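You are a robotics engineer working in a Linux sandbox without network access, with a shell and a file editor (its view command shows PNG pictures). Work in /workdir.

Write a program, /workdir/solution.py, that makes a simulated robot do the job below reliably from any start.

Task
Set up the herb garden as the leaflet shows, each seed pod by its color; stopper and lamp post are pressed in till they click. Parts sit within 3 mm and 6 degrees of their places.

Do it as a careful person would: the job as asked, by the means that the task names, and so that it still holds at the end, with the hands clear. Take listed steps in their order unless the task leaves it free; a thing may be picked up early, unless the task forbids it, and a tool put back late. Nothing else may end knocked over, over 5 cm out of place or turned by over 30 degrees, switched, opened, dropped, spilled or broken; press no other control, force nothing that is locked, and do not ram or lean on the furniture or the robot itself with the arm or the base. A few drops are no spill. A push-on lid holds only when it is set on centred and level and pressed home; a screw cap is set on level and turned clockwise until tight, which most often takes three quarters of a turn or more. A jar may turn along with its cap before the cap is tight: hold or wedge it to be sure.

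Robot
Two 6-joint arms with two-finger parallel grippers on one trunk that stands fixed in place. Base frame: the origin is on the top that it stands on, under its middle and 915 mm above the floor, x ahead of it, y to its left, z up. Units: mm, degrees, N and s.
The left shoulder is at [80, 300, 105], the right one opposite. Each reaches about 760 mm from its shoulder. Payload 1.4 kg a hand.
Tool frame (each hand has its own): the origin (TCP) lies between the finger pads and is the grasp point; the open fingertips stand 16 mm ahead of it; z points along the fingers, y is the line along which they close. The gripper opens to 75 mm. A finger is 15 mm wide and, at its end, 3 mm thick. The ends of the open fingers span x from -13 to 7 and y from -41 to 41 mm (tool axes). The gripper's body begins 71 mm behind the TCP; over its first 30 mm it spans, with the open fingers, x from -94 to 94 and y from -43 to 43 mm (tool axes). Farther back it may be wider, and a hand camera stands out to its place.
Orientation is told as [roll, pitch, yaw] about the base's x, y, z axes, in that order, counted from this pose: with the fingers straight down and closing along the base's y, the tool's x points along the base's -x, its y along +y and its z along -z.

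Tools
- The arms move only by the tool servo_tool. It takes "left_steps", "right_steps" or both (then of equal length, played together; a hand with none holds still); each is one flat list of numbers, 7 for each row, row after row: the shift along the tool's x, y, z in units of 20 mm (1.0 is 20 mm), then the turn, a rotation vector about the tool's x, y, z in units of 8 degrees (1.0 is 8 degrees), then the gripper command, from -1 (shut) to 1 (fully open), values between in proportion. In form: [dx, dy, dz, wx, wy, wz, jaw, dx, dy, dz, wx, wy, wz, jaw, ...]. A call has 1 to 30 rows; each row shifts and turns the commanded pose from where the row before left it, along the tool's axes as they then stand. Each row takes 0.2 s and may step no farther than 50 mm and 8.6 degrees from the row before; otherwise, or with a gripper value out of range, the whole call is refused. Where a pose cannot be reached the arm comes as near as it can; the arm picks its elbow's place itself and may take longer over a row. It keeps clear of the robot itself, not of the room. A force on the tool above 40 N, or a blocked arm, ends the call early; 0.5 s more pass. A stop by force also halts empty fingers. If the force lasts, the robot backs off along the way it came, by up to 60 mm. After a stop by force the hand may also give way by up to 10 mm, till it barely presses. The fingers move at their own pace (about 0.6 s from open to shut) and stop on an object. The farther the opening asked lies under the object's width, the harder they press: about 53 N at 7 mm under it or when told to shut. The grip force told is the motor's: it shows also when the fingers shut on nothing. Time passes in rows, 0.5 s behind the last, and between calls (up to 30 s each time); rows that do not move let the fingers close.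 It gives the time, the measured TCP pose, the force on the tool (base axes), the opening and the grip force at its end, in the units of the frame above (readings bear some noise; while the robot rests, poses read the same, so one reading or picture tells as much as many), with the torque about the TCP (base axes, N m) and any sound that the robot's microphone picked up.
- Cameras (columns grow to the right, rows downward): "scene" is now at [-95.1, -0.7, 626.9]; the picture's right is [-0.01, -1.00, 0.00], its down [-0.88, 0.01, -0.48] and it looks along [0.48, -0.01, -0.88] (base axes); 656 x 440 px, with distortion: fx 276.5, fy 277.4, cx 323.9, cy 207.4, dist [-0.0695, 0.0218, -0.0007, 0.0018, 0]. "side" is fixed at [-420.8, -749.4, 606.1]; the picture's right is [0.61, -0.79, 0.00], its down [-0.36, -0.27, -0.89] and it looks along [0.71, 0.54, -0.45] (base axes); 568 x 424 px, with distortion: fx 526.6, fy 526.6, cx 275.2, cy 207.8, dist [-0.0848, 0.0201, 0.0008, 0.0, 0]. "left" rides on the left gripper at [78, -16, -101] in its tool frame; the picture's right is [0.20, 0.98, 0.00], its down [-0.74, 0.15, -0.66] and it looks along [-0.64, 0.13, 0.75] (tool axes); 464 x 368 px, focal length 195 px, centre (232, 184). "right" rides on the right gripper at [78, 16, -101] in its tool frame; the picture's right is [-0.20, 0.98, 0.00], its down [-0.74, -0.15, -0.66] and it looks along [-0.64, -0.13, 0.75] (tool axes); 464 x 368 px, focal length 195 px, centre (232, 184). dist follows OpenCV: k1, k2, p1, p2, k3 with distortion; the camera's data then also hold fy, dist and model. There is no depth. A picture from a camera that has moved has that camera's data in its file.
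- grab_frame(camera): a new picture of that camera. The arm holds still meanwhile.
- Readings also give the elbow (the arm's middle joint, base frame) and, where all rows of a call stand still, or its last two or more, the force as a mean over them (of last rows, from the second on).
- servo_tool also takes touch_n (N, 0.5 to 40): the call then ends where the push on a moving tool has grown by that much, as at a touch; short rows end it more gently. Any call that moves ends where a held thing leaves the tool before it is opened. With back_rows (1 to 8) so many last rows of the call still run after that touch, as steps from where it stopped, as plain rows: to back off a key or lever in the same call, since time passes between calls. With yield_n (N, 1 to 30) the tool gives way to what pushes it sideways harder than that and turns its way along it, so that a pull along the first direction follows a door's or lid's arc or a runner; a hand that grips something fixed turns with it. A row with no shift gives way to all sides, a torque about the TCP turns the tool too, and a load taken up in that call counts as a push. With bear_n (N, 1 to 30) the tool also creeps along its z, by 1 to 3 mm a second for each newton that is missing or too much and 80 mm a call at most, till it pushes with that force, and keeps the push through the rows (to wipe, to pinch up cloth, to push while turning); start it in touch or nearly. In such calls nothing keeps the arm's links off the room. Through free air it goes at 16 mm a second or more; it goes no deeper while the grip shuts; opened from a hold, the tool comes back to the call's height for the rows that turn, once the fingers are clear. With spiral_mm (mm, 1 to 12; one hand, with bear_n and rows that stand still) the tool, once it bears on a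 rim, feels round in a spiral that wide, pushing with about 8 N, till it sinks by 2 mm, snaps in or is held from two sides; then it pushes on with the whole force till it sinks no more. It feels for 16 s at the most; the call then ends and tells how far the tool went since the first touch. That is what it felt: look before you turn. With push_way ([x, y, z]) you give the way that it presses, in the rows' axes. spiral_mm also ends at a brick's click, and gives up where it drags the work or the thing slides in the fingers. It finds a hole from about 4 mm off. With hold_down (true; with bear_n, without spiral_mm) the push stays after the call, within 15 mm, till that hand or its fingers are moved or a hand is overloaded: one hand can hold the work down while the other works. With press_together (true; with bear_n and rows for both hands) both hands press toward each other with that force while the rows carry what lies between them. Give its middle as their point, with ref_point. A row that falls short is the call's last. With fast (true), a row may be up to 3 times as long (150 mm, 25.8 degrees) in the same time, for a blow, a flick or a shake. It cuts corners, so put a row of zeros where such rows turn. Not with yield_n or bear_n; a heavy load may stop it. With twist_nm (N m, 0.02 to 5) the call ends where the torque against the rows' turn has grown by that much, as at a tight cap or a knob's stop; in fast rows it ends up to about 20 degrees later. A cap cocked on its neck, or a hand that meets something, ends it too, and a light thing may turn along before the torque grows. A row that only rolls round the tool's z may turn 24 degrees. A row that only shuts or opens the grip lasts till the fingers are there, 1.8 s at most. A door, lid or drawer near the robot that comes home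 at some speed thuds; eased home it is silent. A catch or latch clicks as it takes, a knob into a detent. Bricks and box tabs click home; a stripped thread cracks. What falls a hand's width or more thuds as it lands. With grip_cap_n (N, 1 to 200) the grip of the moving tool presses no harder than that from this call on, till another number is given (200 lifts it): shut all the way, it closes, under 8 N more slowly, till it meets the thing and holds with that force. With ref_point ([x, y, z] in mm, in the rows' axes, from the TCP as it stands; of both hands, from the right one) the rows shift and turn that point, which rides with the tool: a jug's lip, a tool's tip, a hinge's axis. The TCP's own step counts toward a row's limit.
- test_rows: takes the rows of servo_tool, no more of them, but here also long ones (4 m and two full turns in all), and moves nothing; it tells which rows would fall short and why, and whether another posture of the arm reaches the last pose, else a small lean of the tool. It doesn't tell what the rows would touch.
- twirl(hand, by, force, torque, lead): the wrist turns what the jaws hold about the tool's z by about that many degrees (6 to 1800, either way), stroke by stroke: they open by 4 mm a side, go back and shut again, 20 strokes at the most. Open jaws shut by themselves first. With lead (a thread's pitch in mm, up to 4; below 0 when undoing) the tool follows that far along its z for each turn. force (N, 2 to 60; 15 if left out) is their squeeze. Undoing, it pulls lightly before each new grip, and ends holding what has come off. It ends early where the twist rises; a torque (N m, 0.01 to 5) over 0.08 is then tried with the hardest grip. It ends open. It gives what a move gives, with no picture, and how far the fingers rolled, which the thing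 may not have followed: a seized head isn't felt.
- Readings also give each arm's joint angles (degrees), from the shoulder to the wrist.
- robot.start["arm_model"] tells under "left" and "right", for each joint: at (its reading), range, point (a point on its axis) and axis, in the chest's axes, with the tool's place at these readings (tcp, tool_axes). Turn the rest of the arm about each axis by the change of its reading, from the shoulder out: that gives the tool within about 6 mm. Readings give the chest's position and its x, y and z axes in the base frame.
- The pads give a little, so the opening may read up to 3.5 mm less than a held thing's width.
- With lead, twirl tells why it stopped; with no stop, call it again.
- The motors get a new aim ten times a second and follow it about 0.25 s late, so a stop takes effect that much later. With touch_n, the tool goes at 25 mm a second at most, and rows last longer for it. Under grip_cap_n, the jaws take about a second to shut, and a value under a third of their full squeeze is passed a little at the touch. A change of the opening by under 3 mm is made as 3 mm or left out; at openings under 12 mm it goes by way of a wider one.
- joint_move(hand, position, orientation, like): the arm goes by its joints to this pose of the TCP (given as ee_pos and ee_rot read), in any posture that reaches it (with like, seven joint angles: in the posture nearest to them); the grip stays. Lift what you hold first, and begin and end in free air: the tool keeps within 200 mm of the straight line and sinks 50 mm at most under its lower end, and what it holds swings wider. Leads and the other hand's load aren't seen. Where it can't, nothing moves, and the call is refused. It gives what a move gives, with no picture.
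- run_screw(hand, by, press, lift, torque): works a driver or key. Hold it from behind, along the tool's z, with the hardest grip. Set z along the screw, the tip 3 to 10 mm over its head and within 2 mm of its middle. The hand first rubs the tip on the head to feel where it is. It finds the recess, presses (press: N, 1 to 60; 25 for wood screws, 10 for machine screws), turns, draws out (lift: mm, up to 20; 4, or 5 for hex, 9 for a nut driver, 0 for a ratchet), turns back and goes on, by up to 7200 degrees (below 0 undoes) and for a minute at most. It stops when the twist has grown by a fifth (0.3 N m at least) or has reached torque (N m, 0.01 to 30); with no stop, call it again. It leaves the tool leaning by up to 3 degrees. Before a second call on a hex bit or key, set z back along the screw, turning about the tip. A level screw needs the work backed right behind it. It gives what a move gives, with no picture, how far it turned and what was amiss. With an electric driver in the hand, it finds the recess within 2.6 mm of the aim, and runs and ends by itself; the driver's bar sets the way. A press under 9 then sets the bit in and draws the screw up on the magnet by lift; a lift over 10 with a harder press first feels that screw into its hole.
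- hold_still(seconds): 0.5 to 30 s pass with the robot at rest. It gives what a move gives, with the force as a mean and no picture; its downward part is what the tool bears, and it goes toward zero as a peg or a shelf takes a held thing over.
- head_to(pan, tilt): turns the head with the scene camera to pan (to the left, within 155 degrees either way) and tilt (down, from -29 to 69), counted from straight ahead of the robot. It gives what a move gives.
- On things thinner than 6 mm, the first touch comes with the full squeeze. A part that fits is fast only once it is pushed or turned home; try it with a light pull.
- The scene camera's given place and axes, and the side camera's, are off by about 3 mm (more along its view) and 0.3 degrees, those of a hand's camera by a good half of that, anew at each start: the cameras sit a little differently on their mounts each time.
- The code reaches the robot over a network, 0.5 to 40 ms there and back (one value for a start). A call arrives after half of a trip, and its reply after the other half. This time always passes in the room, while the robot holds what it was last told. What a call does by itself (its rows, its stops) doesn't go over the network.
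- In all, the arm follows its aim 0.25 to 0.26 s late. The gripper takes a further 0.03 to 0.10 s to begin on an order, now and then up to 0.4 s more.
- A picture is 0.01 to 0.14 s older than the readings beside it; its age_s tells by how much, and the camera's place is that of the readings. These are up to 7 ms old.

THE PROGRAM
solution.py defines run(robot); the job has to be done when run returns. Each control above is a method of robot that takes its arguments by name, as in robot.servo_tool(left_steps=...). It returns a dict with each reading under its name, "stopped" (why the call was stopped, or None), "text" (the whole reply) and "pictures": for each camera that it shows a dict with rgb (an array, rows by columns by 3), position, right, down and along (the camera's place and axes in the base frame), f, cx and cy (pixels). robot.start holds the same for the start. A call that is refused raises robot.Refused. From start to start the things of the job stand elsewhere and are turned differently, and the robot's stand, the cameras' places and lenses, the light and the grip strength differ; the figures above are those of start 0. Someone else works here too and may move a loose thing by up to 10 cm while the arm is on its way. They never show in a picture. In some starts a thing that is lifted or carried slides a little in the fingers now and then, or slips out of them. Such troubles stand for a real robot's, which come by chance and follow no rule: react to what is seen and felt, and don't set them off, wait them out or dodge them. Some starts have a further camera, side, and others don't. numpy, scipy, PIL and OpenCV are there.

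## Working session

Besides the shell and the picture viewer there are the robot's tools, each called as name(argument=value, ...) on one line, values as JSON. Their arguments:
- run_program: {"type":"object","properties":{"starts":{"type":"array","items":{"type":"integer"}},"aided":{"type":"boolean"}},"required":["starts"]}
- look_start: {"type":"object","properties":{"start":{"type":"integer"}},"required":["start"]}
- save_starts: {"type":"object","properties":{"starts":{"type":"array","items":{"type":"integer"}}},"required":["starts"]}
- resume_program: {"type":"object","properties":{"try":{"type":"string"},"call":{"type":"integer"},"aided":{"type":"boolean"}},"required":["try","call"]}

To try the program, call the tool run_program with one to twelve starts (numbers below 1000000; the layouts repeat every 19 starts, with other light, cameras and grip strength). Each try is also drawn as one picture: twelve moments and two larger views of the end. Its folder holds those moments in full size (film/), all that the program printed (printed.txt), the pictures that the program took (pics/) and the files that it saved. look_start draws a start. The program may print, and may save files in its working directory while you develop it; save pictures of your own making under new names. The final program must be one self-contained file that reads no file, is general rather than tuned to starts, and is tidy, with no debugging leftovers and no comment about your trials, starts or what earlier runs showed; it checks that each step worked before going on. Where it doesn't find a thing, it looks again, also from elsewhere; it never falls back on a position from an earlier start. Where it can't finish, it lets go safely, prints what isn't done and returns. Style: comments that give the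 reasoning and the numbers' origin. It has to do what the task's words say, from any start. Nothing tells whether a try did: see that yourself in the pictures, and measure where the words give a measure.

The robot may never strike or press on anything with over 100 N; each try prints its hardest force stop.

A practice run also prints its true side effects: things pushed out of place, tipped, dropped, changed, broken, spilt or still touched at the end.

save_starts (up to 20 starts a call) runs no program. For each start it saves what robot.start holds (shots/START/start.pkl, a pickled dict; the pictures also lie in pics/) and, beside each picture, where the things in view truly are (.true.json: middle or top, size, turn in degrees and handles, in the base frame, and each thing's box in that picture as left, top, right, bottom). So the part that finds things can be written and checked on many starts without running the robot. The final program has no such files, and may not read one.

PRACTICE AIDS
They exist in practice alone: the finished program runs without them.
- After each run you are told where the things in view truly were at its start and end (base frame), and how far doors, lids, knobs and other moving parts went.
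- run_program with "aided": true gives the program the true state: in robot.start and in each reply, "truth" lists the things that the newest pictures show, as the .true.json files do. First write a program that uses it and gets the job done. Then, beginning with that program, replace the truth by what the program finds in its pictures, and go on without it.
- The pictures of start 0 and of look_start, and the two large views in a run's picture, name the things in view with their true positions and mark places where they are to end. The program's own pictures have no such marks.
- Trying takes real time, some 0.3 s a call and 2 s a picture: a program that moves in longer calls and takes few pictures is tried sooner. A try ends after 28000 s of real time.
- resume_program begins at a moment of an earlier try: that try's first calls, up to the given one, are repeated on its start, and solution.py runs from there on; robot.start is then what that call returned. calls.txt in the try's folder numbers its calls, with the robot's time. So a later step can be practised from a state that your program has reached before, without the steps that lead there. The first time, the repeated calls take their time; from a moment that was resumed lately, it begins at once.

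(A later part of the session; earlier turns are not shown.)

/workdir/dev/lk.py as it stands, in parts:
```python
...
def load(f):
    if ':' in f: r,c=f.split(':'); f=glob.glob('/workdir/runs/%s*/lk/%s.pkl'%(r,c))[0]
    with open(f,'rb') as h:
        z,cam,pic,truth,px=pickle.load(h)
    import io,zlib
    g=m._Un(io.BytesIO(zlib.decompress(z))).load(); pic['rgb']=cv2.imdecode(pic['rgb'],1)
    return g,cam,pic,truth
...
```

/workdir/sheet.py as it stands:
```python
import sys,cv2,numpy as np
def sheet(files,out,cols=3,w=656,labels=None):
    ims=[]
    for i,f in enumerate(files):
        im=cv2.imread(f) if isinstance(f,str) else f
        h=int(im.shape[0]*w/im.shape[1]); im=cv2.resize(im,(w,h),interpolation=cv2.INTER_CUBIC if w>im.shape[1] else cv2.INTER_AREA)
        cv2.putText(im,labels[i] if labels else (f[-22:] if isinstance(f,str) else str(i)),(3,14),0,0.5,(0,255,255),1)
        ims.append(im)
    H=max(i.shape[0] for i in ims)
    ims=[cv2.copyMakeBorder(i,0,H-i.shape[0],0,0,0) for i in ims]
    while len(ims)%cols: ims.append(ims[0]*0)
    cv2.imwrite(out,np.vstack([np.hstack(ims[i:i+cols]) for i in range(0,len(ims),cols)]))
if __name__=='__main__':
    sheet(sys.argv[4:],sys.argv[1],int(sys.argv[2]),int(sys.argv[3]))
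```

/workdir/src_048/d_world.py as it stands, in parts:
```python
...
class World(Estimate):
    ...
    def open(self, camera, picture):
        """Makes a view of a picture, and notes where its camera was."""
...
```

run_program(starts=[300,301,302,303,304,305,306,307,308,309,310,311], aided=false)

```text
start 300: the program ran to its end; ended at 991 s after 527 calls; force stops 0; side effects: none; picture: runs/049_start300/film.png
truly, at the start (base frame, mm): herb garden tank middle [321.0, 32.0, 38.0], turned -102.0 degrees; water pump middle [374.0, 256.0, 32.0], turned -88.0 degrees; pod deck middle [256.0, 351.0, 21.0], turned -88.0 degrees; basil seed pod middle [246.0, -430.0, 33.0], turned -90.0 degrees; clear dome middle [311.0, -311.0, 23.0], turned -90.0 degrees; chili seed pod middle [245.0, -550.0, 33.0], turned -90.0 degrees; clear dome middle [310.0, -371.0, 23.0], turned -90.0 degrees; dill seed pod middle [248.0, -310.0, 33.0], turned -90.0 degrees; clear dome middle [309.0, -431.0, 23.0], turned -90.0 degrees; thyme seed pod middle [247.0, -370.0, 33.0], turned -90.0 degrees; clear dome middle [309.0, -491.0, 23.0], turned -90.0 degrees; mint seed pod middle [246.0, -490.0, 33.0], turned -90.0 degrees; clear dome middle [308.0, -551.0, 23.0], turned -90.0 degrees; orange dipstick middle [368.0, 395.0, 42.0], turned -88.0 degrees; grow lamp hood middle [417.0, -432.0, 26.0], turned -90.0 degrees; teal filler stopper middle [371.0, 331.0, 21.0], turned -88.0 degrees
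truly, at the end (base frame, mm): herb garden tank middle [316.0, 32.0, 38.0], turned -87.0 degrees; water pump middle [333.0, 32.0, 31.0], turned -87.0 degrees; pod deck middle [302.0, 31.0, 78.0], turned -87.0 degrees; basil seed pod middle [269.0, 100.0, 61.0], turned -87.0 degrees; clear dome middle [325.0, 77.0, 90.0], turned -27.0 degrees; chili seed pod middle [272.0, 30.0, 61.0], turned -87.0 degrees; clear dome middle [330.0, -13.0, 90.0], turned -27.0 degrees; dill seed pod middle [276.0, -41.0, 61.0], turned -87.0 degrees; clear dome middle [270.0, 100.0, 90.0], turned 3.0 degrees; thyme seed pod middle [325.0, 77.0, 61.0], turned -88.0 degrees; clear dome middle [272.0, 30.0, 90.0], turned 4.0 degrees; mint seed pod middle [330.0, -13.0, 61.0], turned -87.0 degrees; clear dome middle [275.0, -40.0, 90.0], turned 3.0 degrees; orange dipstick middle [351.0, -54.0, 54.0], turned -131.0 degrees; grow lamp hood middle [338.0, 34.0, 212.0], turned -88.0 degrees; teal filler stopper middle [342.0, 122.0, 76.0], turned -149.0 degrees
Trouble with the dome: it has slid in the fingers

start 301: the program ran to its end; ended at 1053 s after 550 calls; force stops 0; side effects: none; picture: runs/049_start301/film.png
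truly, at the start (base frame, mm): herb garden tank middle [305.0, 48.0, 38.0], turned -91.0 degrees; water pump middle [324.0, 250.0, 32.0], turned -91.0 degrees; pod deck middle [212.0, 352.0, 21.0], turned -91.0 degrees; basil seed pod middle [260.0, -420.0, 33.0], turned -89.0 degrees; clear dome middle [321.0, -299.0, 23.0], turned -89.0 degrees; chili seed pod middle [262.0, -540.0, 33.0], turned -89.0 degrees; clear dome middle [322.0, -359.0, 23.0], turned -89.0 degrees; dill seed pod middle [258.0, -300.0, 33.0], turned -89.0 degrees; clear dome middle [323.0, -419.0, 23.0], turned -89.0 degrees; thyme seed pod middle [259.0, -360.0, 33.0], turned -89.0 degrees; clear dome middle [324.0, -479.0, 23.0], turned -89.0 degrees; mint seed pod middle [261.0, -480.0, 33.0], turned -89.0 degrees; clear dome middle [325.0, -539.0, 23.0], turned -89.0 degrees; orange dipstick middle [327.0, 390.0, 42.0], turned -91.0 degrees; grow lamp hood middle [431.0, -418.0, 26.0], turned -89.0 degrees; teal filler stopper middle [326.0, 325.0, 21.0], turned -91.0 degrees
truly, at the end (base frame, mm): herb garden tank middle [296.0, 46.0, 38.0], turned -84.0 degrees; water pump middle [313.0, 48.0, 31.0], turned -84.0 degrees; pod deck middle [284.0, 44.0, 78.0], turned -84.0 degrees; basil seed pod middle [247.0, 111.0, 61.0], turned -87.0 degrees; clear dome middle [306.0, 89.0, 91.0], turned 15.0 degrees; chili seed pod middle [254.0, 41.0, 61.0], turned -69.0 degrees; clear dome middle [314.0, 2.0, 90.0], turned -14.0 degrees; dill seed pod middle [260.0, -29.0, 61.0], turned -137.0 degrees; clear dome middle [247.0, 111.0, 90.0], turned 8.0 degrees; thyme seed pod middle [306.0, 91.0, 61.0], turned -94.0 degrees; clear dome middle [254.0, 42.0, 90.0], turned 66.0 degrees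; mint seed pod middle [314.0, 2.0, 61.0], turned -120.0 degrees; clear dome middle [261.0, -29.0, 90.0], turned 13.0 degrees; orange dipstick middle [337.0, -39.0, 54.0], turned -61.0 degrees; grow lamp hood middle [319.0, 49.0, 212.0], turned -85.0 degrees; teal filler stopper middle [319.0, 136.0, 76.0], turned -144.0 degrees
Trouble with the dome: it does not sit right
Trouble with the dome: it has to be stood upright first

start 302: the program ran to its end; ended at 1078 s after 558 calls; force stops 0; side effects: none; picture: runs/049_start302/film.png
truly, at the start (base frame, mm): herb garden tank middle [330.0, 44.0, 38.0], turned -86.0 degrees; water pump middle [366.0, 260.0, 32.0], turned -93.0 degrees; pod deck middle [258.0, 366.0, 21.0], turned -93.0 degrees; basil seed pod middle [249.0, -427.0, 33.0], turned -82.0 degrees; clear dome middle [294.0, -299.0, 23.0], turned -82.0 degrees; chili seed pod middle [266.0, -546.0, 33.0], turned -82.0 degrees; clear dome middle [303.0, -359.0, 23.0], turned -82.0 degrees; dill seed pod middle [232.0, -308.0, 33.0], turned -82.0 degrees; clear dome middle [312.0, -418.0, 23.0], turned -82.0 degrees; thyme seed pod middle [241.0, -368.0, 33.0], turned -82.0 degrees; clear dome middle [320.0, -477.0, 23.0], turned -82.0 degrees; mint seed pod middle [258.0, -486.0, 33.0], turned -82.0 degrees; clear dome middle [329.0, -537.0, 23.0], turned -82.0 degrees; orange dipstick middle [374.0, 399.0, 42.0], turned -93.0 degrees; grow lamp hood middle [418.0, -403.0, 26.0], turned -82.0 degrees; teal filler stopper middle [370.0, 334.0, 21.0], turned -93.0 degrees
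truly, at the end (base frame, mm): herb garden tank middle [325.0, 44.0, 38.0], turned -82.0 degrees; water pump middle [342.0, 46.0, 31.0], turned -82.0 degrees; pod deck middle [312.0, 42.0, 78.0], turned -82.0 degrees; basil seed pod middle [273.0, 107.0, 61.0], turned -89.0 degrees; clear dome middle [332.0, 92.0, 90.0], turned -11.0 degrees; chili seed pod middle [283.0, 38.0, 61.0], turned -89.0 degrees; clear dome middle [345.0, 1.0, 90.0], turned 35.0 degrees; dill seed pod middle [293.0, -31.0, 61.0], turned -88.0 degrees; clear dome middle [272.0, 107.0, 90.0], turned 17.0 degrees; thyme seed pod middle [332.0, 91.0, 61.0], turned -84.0 degrees; clear dome middle [284.0, 38.0, 90.0], turned 12.0 degrees; mint seed pod middle [344.0, 1.0, 61.0], turned -165.0 degrees; clear dome middle [293.0, -30.0, 90.0], turned -1.0 degrees; orange dipstick middle [369.0, -38.0, 54.0], turned -172.0 degrees; grow lamp hood middle [348.0, 47.0, 212.0], turned -82.0 degrees; teal filler stopper middle [344.0, 136.0, 76.0], turned 158.0 degrees
Trouble with the dome: it does not sit right
Trouble with the dome: it has to be stood upright first

start 303: the program ran to its end; ended at 1506 s after 811 calls; force stops 0; side effects: none; picture: runs/049_start303/film.png
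truly, at the start (base frame, mm): herb garden tank middle [298.0, 46.0, 38.0], turned -97.0 degrees; water pump middle [340.0, 245.0, 32.0], turned -95.0 degrees; pod deck middle [236.0, 355.0, 21.0], turned -95.0 degrees; basil seed pod middle [255.0, -430.0, 33.0], turned -90.0 degrees; clear dome middle [318.0, -310.0, 23.0], turned -90.0 degrees; chili seed pod middle [255.0, -550.0, 33.0], turned -90.0 degrees; clear dome middle [318.0, -370.0, 23.0], turned -90.0 degrees; dill seed pod middle [255.0, -310.0, 33.0], turned -90.0 degrees; clear dome middle [318.0, -430.0, 23.0], turned -90.0 degrees; thyme seed pod middle [255.0, -370.0, 33.0], turned -90.0 degrees; clear dome middle [318.0, -490.0, 23.0], turned -90.0 degrees; mint seed pod middle [255.0, -490.0, 33.0], turned -90.0 degrees; clear dome middle [318.0, -550.0, 23.0], turned -90.0 degrees; orange dipstick middle [353.0, 384.0, 42.0], turned -95.0 degrees; grow lamp hood middle [425.0, -430.0, 26.0], turned -90.0 degrees; teal filler stopper middle [347.0, 319.0, 21.0], turned -95.0 degrees
truly, at the end (base frame, mm): herb garden tank middle [290.0, 42.0, 38.0], turned -83.0 degrees; water pump middle [306.0, 45.0, 31.0], turned -83.0 degrees; pod deck middle [277.0, 40.0, 78.0], turned -83.0 degrees; basil seed pod middle [239.0, 106.0, 61.0], turned -75.0 degrees; clear dome middle [297.0, 88.0, 90.0], turned -37.0 degrees; chili seed pod middle [247.0, 36.0, 61.0], turned -87.0 degrees; clear dome middle [308.0, -1.0, 90.0], turned -23.0 degrees; dill seed pod middle [257.0, -33.0, 61.0], turned -83.0 degrees; clear dome middle [239.0, 106.0, 90.0], turned 13.0 degrees; thyme seed pod middle [297.0, 88.0, 61.0], turned -94.0 degrees; clear dome middle [248.0, 36.0, 90.0], turned 62.0 degrees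; mint seed pod middle [309.0, -1.0, 61.0], turned -64.0 degrees; clear dome middle [257.0, -33.0, 90.0], turned 7.0 degrees; orange dipstick middle [332.0, -42.0, 54.0], turned 180.0 degrees; grow lamp hood middle [312.0, 46.0, 212.0], turned -83.0 degrees; teal filler stopper middle [310.0, 133.0, 76.0], turned -143.0 degrees
Trouble with the dome: it does not go in
Trouble with the dome: it does not go in
Trouble with the dome: it does not sit right
Trouble with the dome: it has to be stood upright first

start 304: the program ran to its end; ended at 1016 s after 540 calls; force stops 0; side effects: none; picture: runs/049_start304/film.png
truly, at the start (base frame, mm): herb garden tank middle [320.0, 60.0, 38.0], turned -88.0 degrees; water pump middle [352.0, 261.0, 32.0], turned -96.0 degrees; pod deck middle [248.0, 371.0, 21.0], turned -96.0 degrees; basil seed pod middle [262.0, -426.0, 33.0], turned -87.0 degrees; clear dome middle [319.0, -303.0, 23.0], turned -87.0 degrees; chili seed pod middle [268.0, -546.0, 33.0], turned -87.0 degrees; clear dome middle [322.0, -363.0, 23.0], turned -87.0 degrees; dill seed pod middle [256.0, -307.0, 33.0], turned -87.0 degrees; clear dome middle [325.0, -423.0, 23.0], turned -87.0 degrees; thyme seed pod middle [259.0, -366.0, 33.0], turned -87.0 degrees; clear dome middle [328.0, -483.0, 23.0], turned -87.0 degrees; mint seed pod middle [265.0, -486.0, 33.0], turned -87.0 degrees; clear dome middle [331.0, -543.0, 23.0], turned -87.0 degrees; orange dipstick middle [366.0, 400.0, 42.0], turned -96.0 degrees; grow lamp hood middle [432.0, -418.0, 26.0], turned -87.0 degrees; teal filler stopper middle [359.0, 335.0, 21.0], turned -96.0 degrees
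truly, at the end (base frame, mm): herb garden tank middle [310.0, 56.0, 38.0], turned -78.0 degrees; water pump middle [327.0, 60.0, 31.0], turned -78.0 degrees; pod deck middle [298.0, 53.0, 78.0], turned -78.0 degrees; basil seed pod middle [254.0, 115.0, 61.0], turned -42.0 degrees; clear dome middle [314.0, 103.0, 90.0], turned -40.0 degrees; chili seed pod middle [268.0, 46.0, 61.0], turned -129.0 degrees; clear dome middle [332.0, 15.0, 90.0], turned -18.0 degrees; dill seed pod middle [282.0, -21.0, 61.0], turned -57.0 degrees; clear dome middle [255.0, 115.0, 90.0], turned 12.0 degrees; thyme seed pod middle [314.0, 103.0, 61.0], turned -49.0 degrees; clear dome middle [268.0, 47.0, 90.0], turned -3.0 degrees; mint seed pod middle [332.0, 14.0, 61.0], turned -40.0 degrees; clear dome middle [283.0, -20.0, 90.0], turned 12.0 degrees; orange dipstick middle [359.0, -24.0, 54.0], turned -101.0 degrees; grow lamp hood middle [332.0, 61.0, 212.0], turned -78.0 degrees; teal filler stopper middle [324.0, 148.0, 76.0], turned -123.0 degrees
Trouble with the deck: it slipped out of the fingers

start 305: the program ran to its end; ended at 962 s after 511 calls; force stops 0; side effects: none; picture: runs/049_start305/film.png
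truly, at the start (base frame, mm): herb garden tank middle [315.0, 49.0, 38.0], turned -92.0 degrees; water pump middle [379.0, 249.0, 32.0], turned -89.0 degrees; pod deck middle [263.0, 347.0, 21.0], turned -89.0 degrees; basil seed pod middle [250.0, -423.0, 33.0], turned -93.0 degrees; clear dome middle [319.0, -306.0, 23.0], turned -93.0 degrees; chili seed pod middle [243.0, -543.0, 33.0], turned -93.0 degrees; clear dome middle [315.0, -366.0, 23.0], turned -93.0 degrees; dill seed pod middle [256.0, -303.0, 33.0], turned -93.0 degrees; clear dome middle [312.0, -426.0, 23.0], turned -93.0 degrees; thyme seed pod middle [253.0, -363.0, 33.0], turned -93.0 degrees; clear dome middle [309.0, -486.0, 23.0], turned -93.0 degrees; mint seed pod middle [246.0, -483.0, 33.0], turned -93.0 degrees; clear dome middle [306.0, -546.0, 23.0], turned -93.0 degrees; orange dipstick middle [376.0, 389.0, 42.0], turned -89.0 degrees; grow lamp hood middle [420.0, -432.0, 26.0], turned -93.0 degrees; teal filler stopper middle [378.0, 324.0, 21.0], turned -89.0 degrees
truly, at the end (base frame, mm): herb garden tank middle [306.0, 45.0, 38.0], turned -85.0 degrees; water pump middle [323.0, 46.0, 31.0], turned -85.0 degrees; pod deck middle [294.0, 43.0, 78.0], turned -85.0 degrees; basil seed pod middle [258.0, 110.0, 61.0], turned -153.0 degrees; clear dome middle [316.0, 90.0, 90.0], turned -50.0 degrees; chili seed pod middle [264.0, 40.0, 61.0], turned -98.0 degrees; clear dome middle [323.0, -1.0, 90.0], turned -26.0 degrees; dill seed pod middle [270.0, -29.0, 61.0], turned -75.0 degrees; clear dome middle [259.0, 111.0, 90.0], turned 5.0 degrees; thyme seed pod middle [316.0, 90.0, 61.0], turned -84.0 degrees; clear dome middle [264.0, 40.0, 90.0], turned -10.0 degrees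; mint seed pod middle [324.0, 0.0, 61.0], turned -94.0 degrees; clear dome middle [271.0, -28.0, 90.0], turned 4.0 degrees; orange dipstick middle [346.0, -40.0, 54.0], turned -154.0 degrees; grow lamp hood middle [329.0, 47.0, 212.0], turned -85.0 degrees; teal filler stopper middle [330.0, 135.0, 76.0], turned 155.0 degrees

start 306: the program ran to its end; ended at 967 s after 502 calls; force stops 0; side effects: none; picture: runs/049_start306/film.png
truly, at the start (base frame, mm): herb garden tank middle [305.0, 37.0, 38.0], turned -101.0 degrees; water pump middle [310.0, 249.0, 32.0], turned -101.0 degrees; pod deck middle [217.0, 368.0, 21.0], turned -101.0 degrees; basil seed pod middle [246.0, -432.0, 33.0], turned -85.0 degrees; clear dome middle [297.0, -307.0, 23.0], turned -85.0 degrees; chili seed pod middle [257.0, -552.0, 33.0], turned -85.0 degrees; clear dome middle [303.0, -367.0, 23.0], turned -85.0 degrees; dill seed pod middle [235.0, -313.0, 33.0], turned -85.0 degrees; clear dome middle [308.0, -426.0, 23.0], turned -85.0 degrees; thyme seed pod middle [240.0, -372.0, 33.0], turned -85.0 degrees; clear dome middle [314.0, -486.0, 23.0], turned -85.0 degrees; mint seed pod middle [251.0, -492.0, 33.0], turned -85.0 degrees; clear dome middle [320.0, -546.0, 23.0], turned -85.0 degrees; orange dipstick middle [336.0, 386.0, 42.0], turned -101.0 degrees; grow lamp hood middle [416.0, -416.0, 26.0], turned -85.0 degrees; teal filler stopper middle [324.0, 322.0, 21.0], turned -101.0 degrees
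truly, at the end (base frame, mm): herb garden tank middle [300.0, 36.0, 38.0], turned -85.0 degrees; water pump middle [318.0, 36.0, 31.0], turned -85.0 degrees; pod deck middle [288.0, 35.0, 78.0], turned -85.0 degrees; basil seed pod middle [251.0, 102.0, 61.0], turned -83.0 degrees; clear dome middle [310.0, 82.0, 90.0], turned -39.0 degrees; chili seed pod middle [258.0, 32.0, 61.0], turned -85.0 degrees; clear dome middle [317.0, -9.0, 90.0], turned -23.0 degrees; dill seed pod middle [263.0, -37.0, 61.0], turned -89.0 degrees; clear dome middle [251.0, 102.0, 90.0], turned 10.0 degrees; thyme seed pod middle [310.0, 82.0, 61.0], turned -84.0 degrees; clear dome middle [258.0, 33.0, 90.0], turned 20.0 degrees; mint seed pod middle [317.0, -8.0, 61.0], turned -80.0 degrees; clear dome middle [263.0, -37.0, 90.0], turned 1.0 degrees; orange dipstick middle [339.0, -49.0, 54.0], turned -146.0 degrees; grow lamp hood middle [323.0, 38.0, 212.0], turned -86.0 degrees; teal filler stopper middle [324.0, 127.0, 76.0], turned -145.0 degrees

start 307: the program ran to its end; ended at 1130 s after 532 calls; force stops 0; side effects: none; picture: runs/049_start307/film.png
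truly, at the start (base frame, mm): herb garden tank middle [322.0, 39.0, 38.0], turned -80.0 degrees; water pump middle [335.0, 252.0, 32.0], turned -94.0 degrees; pod deck middle [228.0, 360.0, 21.0], turned -94.0 degrees; basil seed pod middle [245.0, -433.0, 33.0], turned -87.0 degrees; clear dome middle [302.0, -310.0, 23.0], turned -87.0 degrees; chili seed pod middle [250.0, -553.0, 33.0], turned -87.0 degrees; clear dome middle [305.0, -370.0, 23.0], turned -87.0 degrees; dill seed pod middle [239.0, -313.0, 33.0], turned -87.0 degrees; clear dome middle [308.0, -430.0, 23.0], turned -87.0 degrees; thyme seed pod middle [242.0, -373.0, 33.0], turned -87.0 degrees; clear dome middle [311.0, -490.0, 23.0], turned -87.0 degrees; mint seed pod middle [248.0, -493.0, 33.0], turned -87.0 degrees; clear dome middle [313.0, -550.0, 23.0], turned -87.0 degrees; orange dipstick middle [345.0, 392.0, 42.0], turned -94.0 degrees; grow lamp hood middle [415.0, -425.0, 26.0], turned -87.0 degrees; teal filler stopper middle [340.0, 327.0, 21.0], turned -94.0 degrees
truly, at the end (base frame, mm): herb garden tank middle [320.0, 40.0, 38.0], turned -79.0 degrees; water pump middle [337.0, 43.0, 31.0], turned -78.0 degrees; pod deck middle [308.0, 38.0, 78.0], turned -79.0 degrees; basil seed pod middle [265.0, 101.0, 61.0], turned -93.0 degrees; clear dome middle [326.0, 86.0, 90.0], turned -29.0 degrees; chili seed pod middle [279.0, 33.0, 61.0], turned -107.0 degrees; clear dome middle [342.0, -1.0, 90.0], turned -34.0 degrees; dill seed pod middle [291.0, -36.0, 61.0], turned -67.0 degrees; clear dome middle [403.0, 477.0, 14.0], turned -4.0 degrees; thyme seed pod middle [325.0, 87.0, 61.0], turned -72.0 degrees; clear dome middle [265.0, 100.0, 90.0], turned 25.0 degrees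; mint seed pod middle [342.0, -1.0, 61.0], turned -82.0 degrees; clear dome middle [313.0, -550.0, 23.0], turned -87.0 degrees; orange dipstick middle [368.0, -39.0, 54.0], turned -162.0 degrees; grow lamp hood middle [415.0, -425.0, 26.0], turned -87.0 degrees; teal filler stopper middle [334.0, 133.0, 76.0], turned -124.0 degrees
Trouble with the dome: it slipped out of the fingers
Trouble with the dome: the dome cannot be found
Trouble with the dome: the dome cannot be found
Trouble with the dome: the dome cannot be found
Trouble with the dome: the dome cannot be found
Trouble with the dome: the dome cannot be found
Trouble with the dome: the dome cannot be found
Trouble with the dome: the dome cannot be found
Stopped, as seven attempts failed. Not done: dome, dome, post, hood.

start 308: the program ran to its end; ended at 1647 s after 791 calls; force stops 1, the hardest at 40 N; side effects: none; picture: runs/049_start308/film.png
truly, at the start (base frame, mm): herb garden tank middle [314.0, 45.0, 38.0], turned -90.0 degrees; water pump middle [375.0, 249.0, 32.0], turned -91.0 degrees; pod deck middle [263.0, 352.0, 21.0], turned -91.0 degrees; basil seed pod middle [245.0, -413.0, 33.0], turned -91.0 degrees; clear dome middle [310.0, -295.0, 23.0], turned -91.0 degrees; chili seed pod middle [243.0, -533.0, 33.0], turned -91.0 degrees; clear dome middle [309.0, -355.0, 23.0], turned -91.0 degrees; dill seed pod middle [247.0, -293.0, 33.0], turned -91.0 degrees; clear dome middle [308.0, -415.0, 23.0], turned -91.0 degrees; thyme seed pod middle [246.0, -353.0, 33.0], turned -91.0 degrees; clear dome middle [307.0, -475.0, 23.0], turned -91.0 degrees; mint seed pod middle [244.0, -473.0, 33.0], turned -91.0 degrees; clear dome middle [306.0, -535.0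, 23.0], turned -91.0 degrees; orange dipstick middle [378.0, 389.0, 42.0], turned -91.0 degrees; grow lamp hood middle [416.0, -416.0, 26.0], turned -91.0 degrees; teal filler stopper middle [377.0, 324.0, 21.0], turned -91.0 degrees
truly, at the end (base frame, mm): herb garden tank middle [304.0, 40.0, 38.0], turned -81.0 degrees; water pump middle [321.0, 43.0, 31.0], turned -80.0 degrees; pod deck middle [291.0, 39.0, 78.0], turned -81.0 degrees; basil seed pod middle [251.0, 103.0, 61.0], turned -62.0 degrees; clear dome middle [262.0, 71.0, 85.0], turned -59.0 degrees; chili seed pod middle [262.0, 33.0, 61.0], turned -70.0 degrees; clear dome middle [266.0, -352.0, 23.0], turned -84.0 degrees; dill seed pod middle [273.0, -35.0, 61.0], turned -3.0 degrees; clear dome middle [310.0, 87.0, 90.0], turned -3.0 degrees; thyme seed pod middle [309.0, 87.0, 61.0], turned -133.0 degrees; clear dome middle [324.0, -3.0, 90.0], turned 165.0 degrees; mint seed pod middle [324.0, -2.0, 61.0], turned -54.0 degrees; clear dome middle [306.0, -535.0, 23.0], turned -91.0 degrees; orange dipstick middle [349.0, -42.0, 54.0], turned -102.0 degrees; grow lamp hood middle [416.0, -417.0, 26.0], turned -91.0 degrees; teal filler stopper middle [320.0, 132.0, 76.0], turned 144.0 degrees
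Trouble with the dome: it does not sit right
Trouble with the dome: the fingers missed it
Trouble with the dome: it does not go in
Trouble with the dome: it has slid in the fingers
Trouble with the dome: it does not sit right
Trouble with the dome: it has to be stood upright first
Trouble with the dome: it does not sit right
Trouble with the dome: it has to be stood upright first
Trouble with the dome: it does not sit right
Trouble with the dome: it has to be stood upright first
Trouble with the dome: it does not sit right
Stopped, as seven attempts failed. Not done: dome, dome, dome, dome, post, hood.

start 309: the program ran to its end; ended at 991 s after 518 calls; force stops 0; side effects: none; picture: runs/049_start309/film.png
truly, at the start (base frame, mm): herb garden tank middle [307.0, 27.0, 38.0], turned -109.0 degrees; water pump middle [378.0, 258.0, 32.0], turned -88.0 degrees; pod deck middle [260.0, 354.0, 21.0], turned -88.0 degrees; basil seed pod middle [238.0, -413.0, 33.0], turned -91.0 degrees; clear dome middle [304.0, -295.0, 23.0], turned -91.0 degrees; chili seed pod middle [236.0, -533.0, 33.0], turned -91.0 degrees; clear dome middle [303.0, -355.0, 23.0], turned -91.0 degrees; dill seed pod middle [241.0, -293.0, 33.0], turned -91.0 degrees; clear dome middle [301.0, -415.0, 23.0], turned -91.0 degrees; thyme seed pod middle [240.0, -353.0, 33.0], turned -91.0 degrees; clear dome middle [300.0, -475.0, 23.0], turned -91.0 degrees; mint seed pod middle [237.0, -473.0, 33.0], turned -91.0 degrees; clear dome middle [299.0, -534.0, 23.0], turned -91.0 degrees; orange dipstick middle [373.0, 398.0, 42.0], turned -88.0 degrees; grow lamp hood middle [409.0, -417.0, 26.0], turned -91.0 degrees; teal filler stopper middle [375.0, 333.0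, 21.0], turned -88.0 degrees
truly, at the end (base frame, mm): herb garden tank middle [300.0, 27.0, 38.0], turned -89.0 degrees; water pump middle [317.0, 27.0, 31.0], turned -89.0 degrees; pod deck middle [288.0, 27.0, 78.0], turned -88.0 degrees; basil seed pod middle [255.0, 96.0, 61.0], turned -77.0 degrees; clear dome middle [312.0, 74.0, 90.0], turned -27.0 degrees; chili seed pod middle [257.0, 26.0, 61.0], turned -106.0 degrees; clear dome middle [315.0, -16.0, 90.0], turned -28.0 degrees; dill seed pod middle [260.0, -44.0, 61.0], turned -79.0 degrees; clear dome middle [255.0, 95.0, 90.0], turned 2.0 degrees; thyme seed pod middle [312.0, 74.0, 61.0], turned -86.0 degrees; clear dome middle [257.0, 26.0, 90.0], turned 2.0 degrees; mint seed pod middle [315.0, -16.0, 61.0], turned -95.0 degrees; clear dome middle [260.0, -44.0, 90.0], turned 2.0 degrees; orange dipstick middle [334.0, -59.0, 54.0], turned -129.0 degrees; grow lamp hood middle [323.0, 28.0, 212.0], turned -89.0 degrees; teal filler stopper middle [329.0, 117.0, 76.0], turned 166.0 degrees

start 310: the program ran to its end; ended at 1045 s after 546 calls; force stops 0; side effects: none; picture: runs/049_start310/film.png
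truly, at the start (base frame, mm): herb garden tank middle [307.0, 50.0, 38.0], turned -93.0 degrees; water pump middle [361.0, 255.0, 32.0], turned -95.0 degrees; pod deck middle [256.0, 364.0, 21.0], turned -95.0 degrees; basil seed pod middle [234.0, -423.0, 33.0], turned -91.0 degrees; clear dome middle [298.0, -303.0, 23.0], turned -91.0 degrees; chili seed pod middle [232.0, -543.0, 33.0], turned -91.0 degrees; clear dome middle [297.0, -363.0, 23.0], turned -91.0 degrees; dill seed pod middle [235.0, -303.0, 33.0], turned -91.0 degrees; clear dome middle [297.0, -423.0, 23.0], turned -91.0 degrees; thyme seed pod middle [234.0, -363.0, 33.0], turned -91.0 degrees; clear dome middle [296.0, -483.0, 23.0], turned -91.0 degrees; mint seed pod middle [233.0, -483.0, 33.0], turned -91.0 degrees; clear dome middle [295.0, -543.0, 23.0], turned -91.0 degrees; orange dipstick middle [373.0, 394.0, 42.0], turned -95.0 degrees; grow lamp hood middle [404.0, -425.0, 26.0], turned -91.0 degrees; teal filler stopper middle [368.0, 330.0, 21.0], turned -95.0 degrees
truly, at the end (base frame, mm): herb garden tank middle [300.0, 45.0, 38.0], turned -82.0 degrees; water pump middle [318.0, 48.0, 31.0], turned -81.0 degrees; pod deck middle [289.0, 43.0, 78.0], turned -82.0 degrees; basil seed pod middle [249.0, 108.0, 61.0], turned -88.0 degrees; clear dome middle [308.0, 90.0, 90.0], turned -34.0 degrees; chili seed pod middle [259.0, 39.0, 61.0], turned -42.0 degrees; clear dome middle [321.0, 3.0, 90.0], turned -14.0 degrees; dill seed pod middle [269.0, -30.0, 61.0], turned -91.0 degrees; clear dome middle [249.0, 109.0, 90.0], turned -3.0 degrees; thyme seed pod middle [308.0, 91.0, 61.0], turned -79.0 degrees; clear dome middle [260.0, 40.0, 90.0], turned 18.0 degrees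; mint seed pod middle [321.0, 3.0, 61.0], turned -66.0 degrees; clear dome middle [269.0, -30.0, 90.0], turned -19.0 degrees; orange dipstick middle [346.0, -37.0, 54.0], turned -164.0 degrees; grow lamp hood middle [323.0, 50.0, 212.0], turned -83.0 degrees; teal filler stopper middle [319.0, 137.0, 76.0], turned 159.0 degrees

start 311: the program ran to its end; ended at 975 s after 499 calls; force stops 0; side effects: none; picture: runs/049_start311/film.png
truly, at the start (base frame, mm): herb garden tank middle [335.0, 35.0, 38.0], turned -92.0 degrees; water pump middle [352.0, 241.0, 32.0], turned -98.0 degrees; pod deck middle [253.0, 356.0, 21.0], turned -98.0 degrees; basil seed pod middle [231.0, -418.0, 33.0], turned -92.0 degrees; clear dome middle [298.0, -300.0, 23.0], turned -92.0 degrees; chili seed pod middle [226.0, -537.0, 33.0], turned -92.0 degrees; clear dome middle [296.0, -360.0, 23.0], turned -92.0 degrees; dill seed pod middle [235.0, -298.0, 33.0], turned -92.0 degrees; clear dome middle [294.0, -420.0, 23.0], turned -92.0 degrees; thyme seed pod middle [233.0, -358.0, 33.0], turned -92.0 degrees; clear dome middle [291.0, -480.0, 23.0], turned -92.0 degrees; mint seed pod middle [228.0, -477.0, 33.0], turned -92.0 degrees; clear dome middle [289.0, -540.0, 23.0], turned -92.0 degrees; orange dipstick middle [372.0, 379.0, 42.0], turned -98.0 degrees; grow lamp hood middle [401.0, -424.0, 26.0], turned -92.0 degrees; teal filler stopper middle [363.0, 315.0, 21.0], turned -98.0 degrees
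truly, at the end (base frame, mm): herb garden tank middle [327.0, 32.0, 38.0], turned -85.0 degrees; water pump middle [344.0, 33.0, 31.0], turned -85.0 degrees; pod deck middle [315.0, 31.0, 78.0], turned -86.0 degrees; basil seed pod middle [279.0, 99.0, 61.0], turned -86.0 degrees; clear dome middle [337.0, 79.0, 90.0], turned -40.0 degrees; chili seed pod middle [285.0, 29.0, 61.0], turned -84.0 degrees; clear dome middle [345.0, -12.0, 90.0], turned -19.0 degrees; dill seed pod middle [291.0, -41.0, 61.0], turned -85.0 degrees; clear dome middle [279.0, 99.0, 90.0], turned 15.0 degrees; thyme seed pod middle [337.0, 78.0, 61.0], turned -85.0 degrees; clear dome middle [285.0, 29.0, 90.0], turned -12.0 degrees; mint seed pod middle [345.0, -12.0, 61.0], turned -77.0 degrees; clear dome middle [290.0, -42.0, 90.0], turned 18.0 degrees; orange dipstick middle [366.0, -53.0, 54.0], turned 146.0 degrees; grow lamp hood middle [350.0, 33.0, 212.0], turned -85.0 degrees; teal filler stopper middle [352.0, 122.0, 76.0], turned 155.0 degrees
```

```bash
cd /workdir; ls runs/049_start307 runs/049_start307/film; ls runs/049_start307/pics | head -5; ls runs/049_start307/pics | wc -l; sed -n 395,440p runs/049_start307/calls.txt | tr '\n' ';'; echo; cat runs/049_start307/pics/$(ls runs/049_start307/pics | grep json | sed -n 60p); echo; sed -n 340,366p runs/048_start226/calls.txt | tr '\n' ';'
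```

```text
runs/049_start307:
calls.txt
film
film.png
pics
printed.txt
solution.py

runs/049_start307/film:
00_0s.png
01_44s.png
02_98s.png
03_134s.png
04_221s.png
05_342s.png
06_530s.png
07_698s.png
08_827s.png
09_896s.png
10_1007s.png
11_1130s.png
000_left.json
000_left.png
000_right.json
000_right.png
000_scene.json
352
395 760.2 s servo_tool;396 760.2 s grab_frame;397 762.5 s servo_tool;398 763.7 s servo_tool;399 766.2 s hold_still;400 768.9 s servo_tool;401 770.0 s head_to;402 770.0 s grab_frame;403 777.0 s servo_tool;404 783.7 s servo_tool;405 785.1 s servo_tool;406 785.1 s grab_frame;407 793.2 s servo_tool;408 799.3 s servo_tool;409 799.4 s grab_frame;410 804.0 s servo_tool;411 804.0 s grab_frame;412 808.9 s servo_tool;413 808.9 s grab_frame;414 813.1 s servo_tool;415 813.1 s grab_frame;416 817.3 s servo_tool;417 817.3 s grab_frame;418 819.4 s servo_tool;419 820.6 s servo_tool;420 823.1 s hold_still;421 825.8 s servo_tool;422 826.9 s head_to;423 826.9 s grab_frame;424 832.9 s servo_tool;425 839.4 s servo_tool;426 840.7 s servo_tool;427 840.8 s grab_frame;428 848.9 s servo_tool;429 854.8 s servo_tool;430 854.8 s grab_frame;431 858.9 s servo_tool;432 858.9 s grab_frame;433 863.1 s servo_tool;434 863.1 s grab_frame;435 867.4 s servo_tool;436 867.4 s grab_frame;437 872.4 s servo_tool;438 872.5 s grab_frame;439 874.6 s servo_tool;440 875.8 s servo_tool;
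{"position": [224.2, 38.8, 226.3], "right": [0.2992, 0.9372, 0.1788], "down": [0.4596, -0.3058, 0.8338], "along": [0.8362, -0.1673, -0.5223], "f": 194.9, "cx": 232.0, "cy": 184.0, "age_s": 0.045}
340 644.2 s servo_tool;341 644.3 s grab_frame;342 647.3 s servo_tool;343 647.3 s grab_frame;344 650.5 s servo_tool;345 651.6 s servo_tool;346 652.7 s servo_tool;347 654.5 s servo_tool;348 654.5 s grab_frame;349 657.8 s servo_tool;350 657.8 s grab_frame;351 664.4 s servo_tool;352 664.4 s grab_frame;353 667.5 s servo_tool;354 667.5 s grab_frame;355 670.1 s servo_tool;356 671.4 s servo_tool;357 671.4 s grab_frame;358 674.0 s servo_tool;359 675.2 s servo_tool;360 676.3 s servo_tool;361 678.8 s hold_still;362 681.5 s servo_tool;363 681.6 s grab_frame;364 687.9 s servo_tool;365 692.3 s servo_tool;366 692.3 s grab_frame;
```

View /workdir/runs/049_start307/film.png

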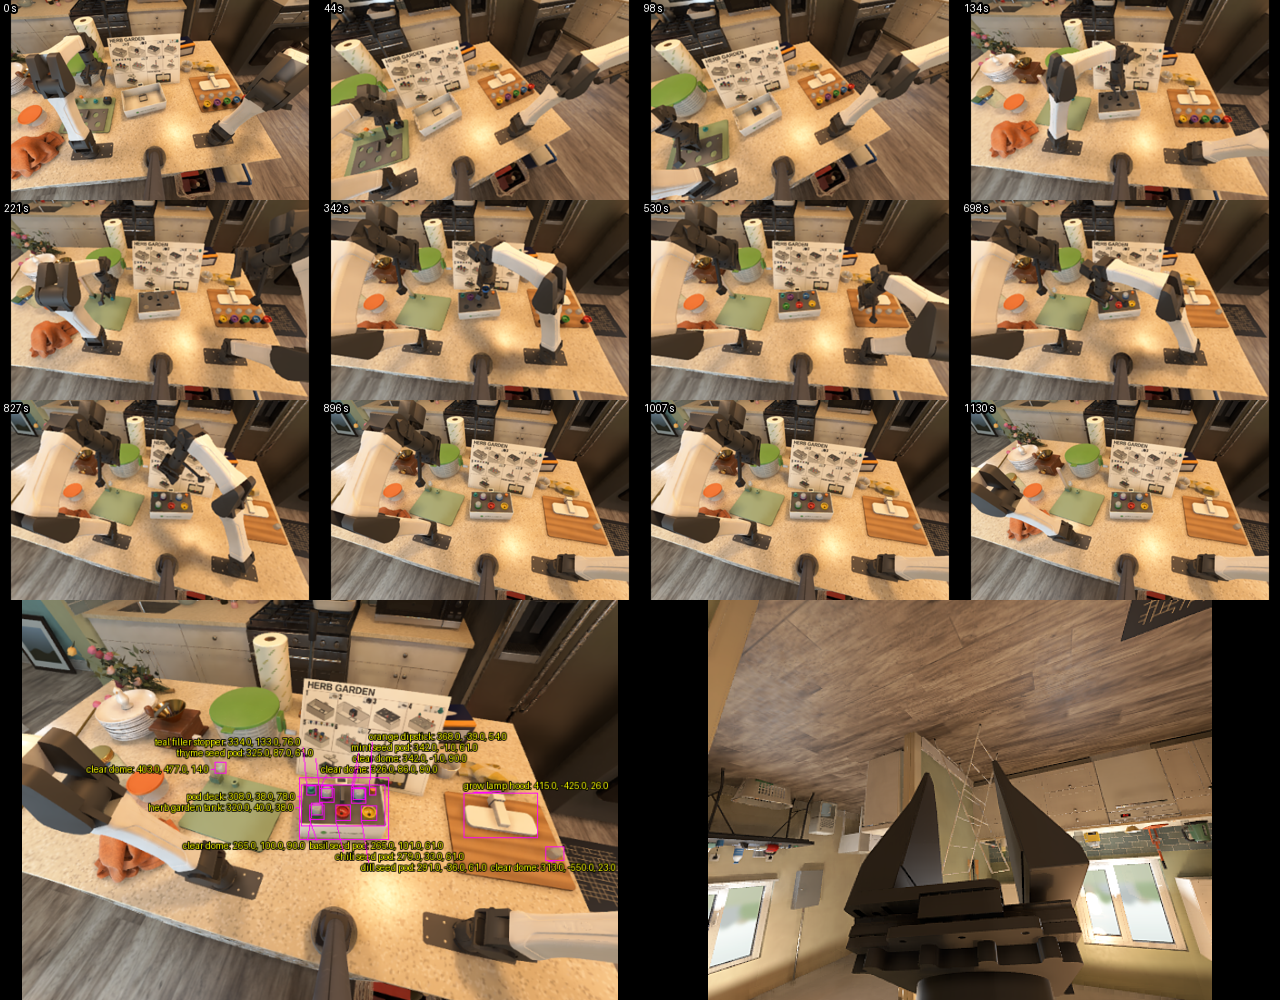

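```bash
cd /workdir && cat > dev/raw.py <<'EOF'
# raw.py RUN cols width x0,y0,x1,y1 calls...   (pictures of an unaided run)
import sys,cv2,glob,os,numpy as np
sys.path[:0]=['/workdir']
from sheet import sheet
if os.path.exists('/workdir/v/a.png'): os.remove('/workdir/v/a.png')
b=[float(v) for v in sys.argv[4].split(',')];ims=[];L=[];run=sys.argv[1]
for c in sys.argv[5:]:
    if ':' in c: run,c=c.split(':')
    f=sorted(glob.glob('/workdir/runs/%s/pics/%03d_*.png'%(run,int(c))))[0]; L.append(os.path.basename(f)[:-4])
    im=cv2.resize(cv2.imread(f)[:,:,::-1],None,fx=4,fy=4,interpolation=cv2.INTER_CUBIC)
    if 'scene' not in f: im=im[::-1,::-1]
    H,W=im.shape[:2];ims.append(im[int(b[1]*H):int(b[3]*H),int(b[0]*W):int(b[2]*W)].copy())
sheet(ims,'/workdir/v/a.png',int(sys.argv[2]),int(sys.argv[3]),L)
EOF
python - <<'EOF'
import glob,json,os
for f in sorted(glob.glob('/workdir/runs/049_start307/pics/*.json'))[95:135]:
    j=json.load(open(f)); print(os.path.basename(f)[:-5],j['position'],end=' | ')
EOF
echo; sed -n 300,396p runs/049_start307/calls.txt | sed 's/servo_tool/S/;s/grab_frame/G/;s/ s / /' | tr '\n' ';'
```

```text
322_right [235.3, 13.2, 204.6] | 324_right [232.9, 15.5, 189.9] | 327_right [233.9, 13.7, 182.4] | 333_right [233.2, 14.3, 206.5] | 336_right [195.4, -333.4, 168.8] | 338_right [194.6, -334.0, 131.8] | 342_right [195.0, -335.4, 106.4] | 344_right [194.1, -333.3, 147.9] | 346_right [251.2, -78.1, 205.9] | 348_right [251.2, -75.8, 190.6] | 352_right [250.6, -75.4, 183.1] | 354_right [250.2, -76.3, 179.7] | 361_right [251.0, -74.9, 202.6] | 363_right [212.9, -371.6, 166.2] | 365_right [210.2, -373.2, 131.9] | 369_right [210.4, -373.0, 106.6] | 371_right [208.9, -370.5, 148.0] | 375_right [193.5, 10.7, 206.3] | 377_right [193.6, 12.5, 190.8] | 381_right [194.3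, 10.9, 183.6] | 392_right [234.1, -414.3, 167.1] | 395_right [233.6, -413.9, 130.9] | 399_right [234.7, -414.6, 107.4] | 401_right [233.7, -411.6, 145.7] | 404_right [195.9, 11.4, 204.3] | 406_right [194.3, 13.5, 191.4] | 410_right [194.7, 13.2, 184.3] | 412_right [196.7, 19.5, 192.5] | 414_right [196.1, 19.6, 187.8] | 418_right [196.5, 18.7, 187.4] | 420_right [196.6, 19.3, 190.6] | 427_right [195.8, 15.4, 220.1] | 429_right [195.8, 15.5, 220.1] | 433_scene [-87.0, 17.5, 638.4] | 436_right [179.5, -8.0, 222.9] | 438_right [131.9, 70.2, 217.7] | 440_right [224.5, -110.6, 218.1] | 442_right [106.8, -10.5, 217.3] | 444_right [323.4, -36.0, 213.8] | 451_right [327.7, -30.3, 243.7] | 
300 574.3 G;301 580.6 S;302 580.6 G;303 583.4 S;304 583.4 G;305 585.7 S;306 587.0 S;307 588.4 S;308 588.4 G;309 590.5 S;310 590.5 G;311 592.9 S;312 594.0 S;313 595.4 S;314 597.9 hold_still;315 600.6 S;316 600.7 G;317 608.5 S;318 608.5 G;319 611.4 S;320 611.4 G;321 614.5 S;322 615.7 S;323 617.4 S;324 617.4 G;325 620.7 S;326 620.8 G;327 627.9 S;328 630.5 S;329 630.5 G;330 633.5 S;331 633.5 G;332 635.6 S;333 636.7 S;334 638.1 S;335 638.1 G;336 640.2 S;337 641.0 joint_move;338 641.7 joint_move;339 642.9 S;340 644.4 S;341 646.9 hold_still;342 649.7 S;343 656.8 S;344 659.1 S;345 659.9 joint_move;346 659.9 G;347 662.7 S;348 662.7 G;349 665.6 S;350 666.7 S;351 668.7 S;352 668.7 G;353 672.2 S;354 672.2 G;355 679.3 S;356 682.5 S;357 682.5 G;358 685.4 S;359 685.4 G;360 687.4 S;361 688.6 S;362 689.7 S;363 689.7 G;364 692.1 S;365 692.1 G;366 694.1 S;367 694.1 G;368 696.2 S;369 697.6 S;370 697.6 G;371 700.0 S;372 700.0 G;373 702.0 S;374 703.5 S;375 704.6 S;376 706.0 S;377 708.5 hold_still;378 711.2 S;379 711.2 G;380 713.1 head_to;381 713.2 G;382 719.5 S;383 726.0 S;384 727.4 S;385 727.4 G;386 735.4 S;387 741.4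 S;388 741.4 G;389 745.9 S;390 745.9 G;391 750.9 S;392 750.9 G;393 755.4 S;394 755.4 G;395 760.2 S;396 760.2 G;
```

```bash
cd /workdir && python dev/raw.py 049_start307 4 450 .32,.25,.68,.75 371 375 377 381 392 401 404 406 410 412 414 420 && ls -la v/a.png
```

```text
-rw-r--r-- 1 agent agent 3032720 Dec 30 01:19 v/a.png
```

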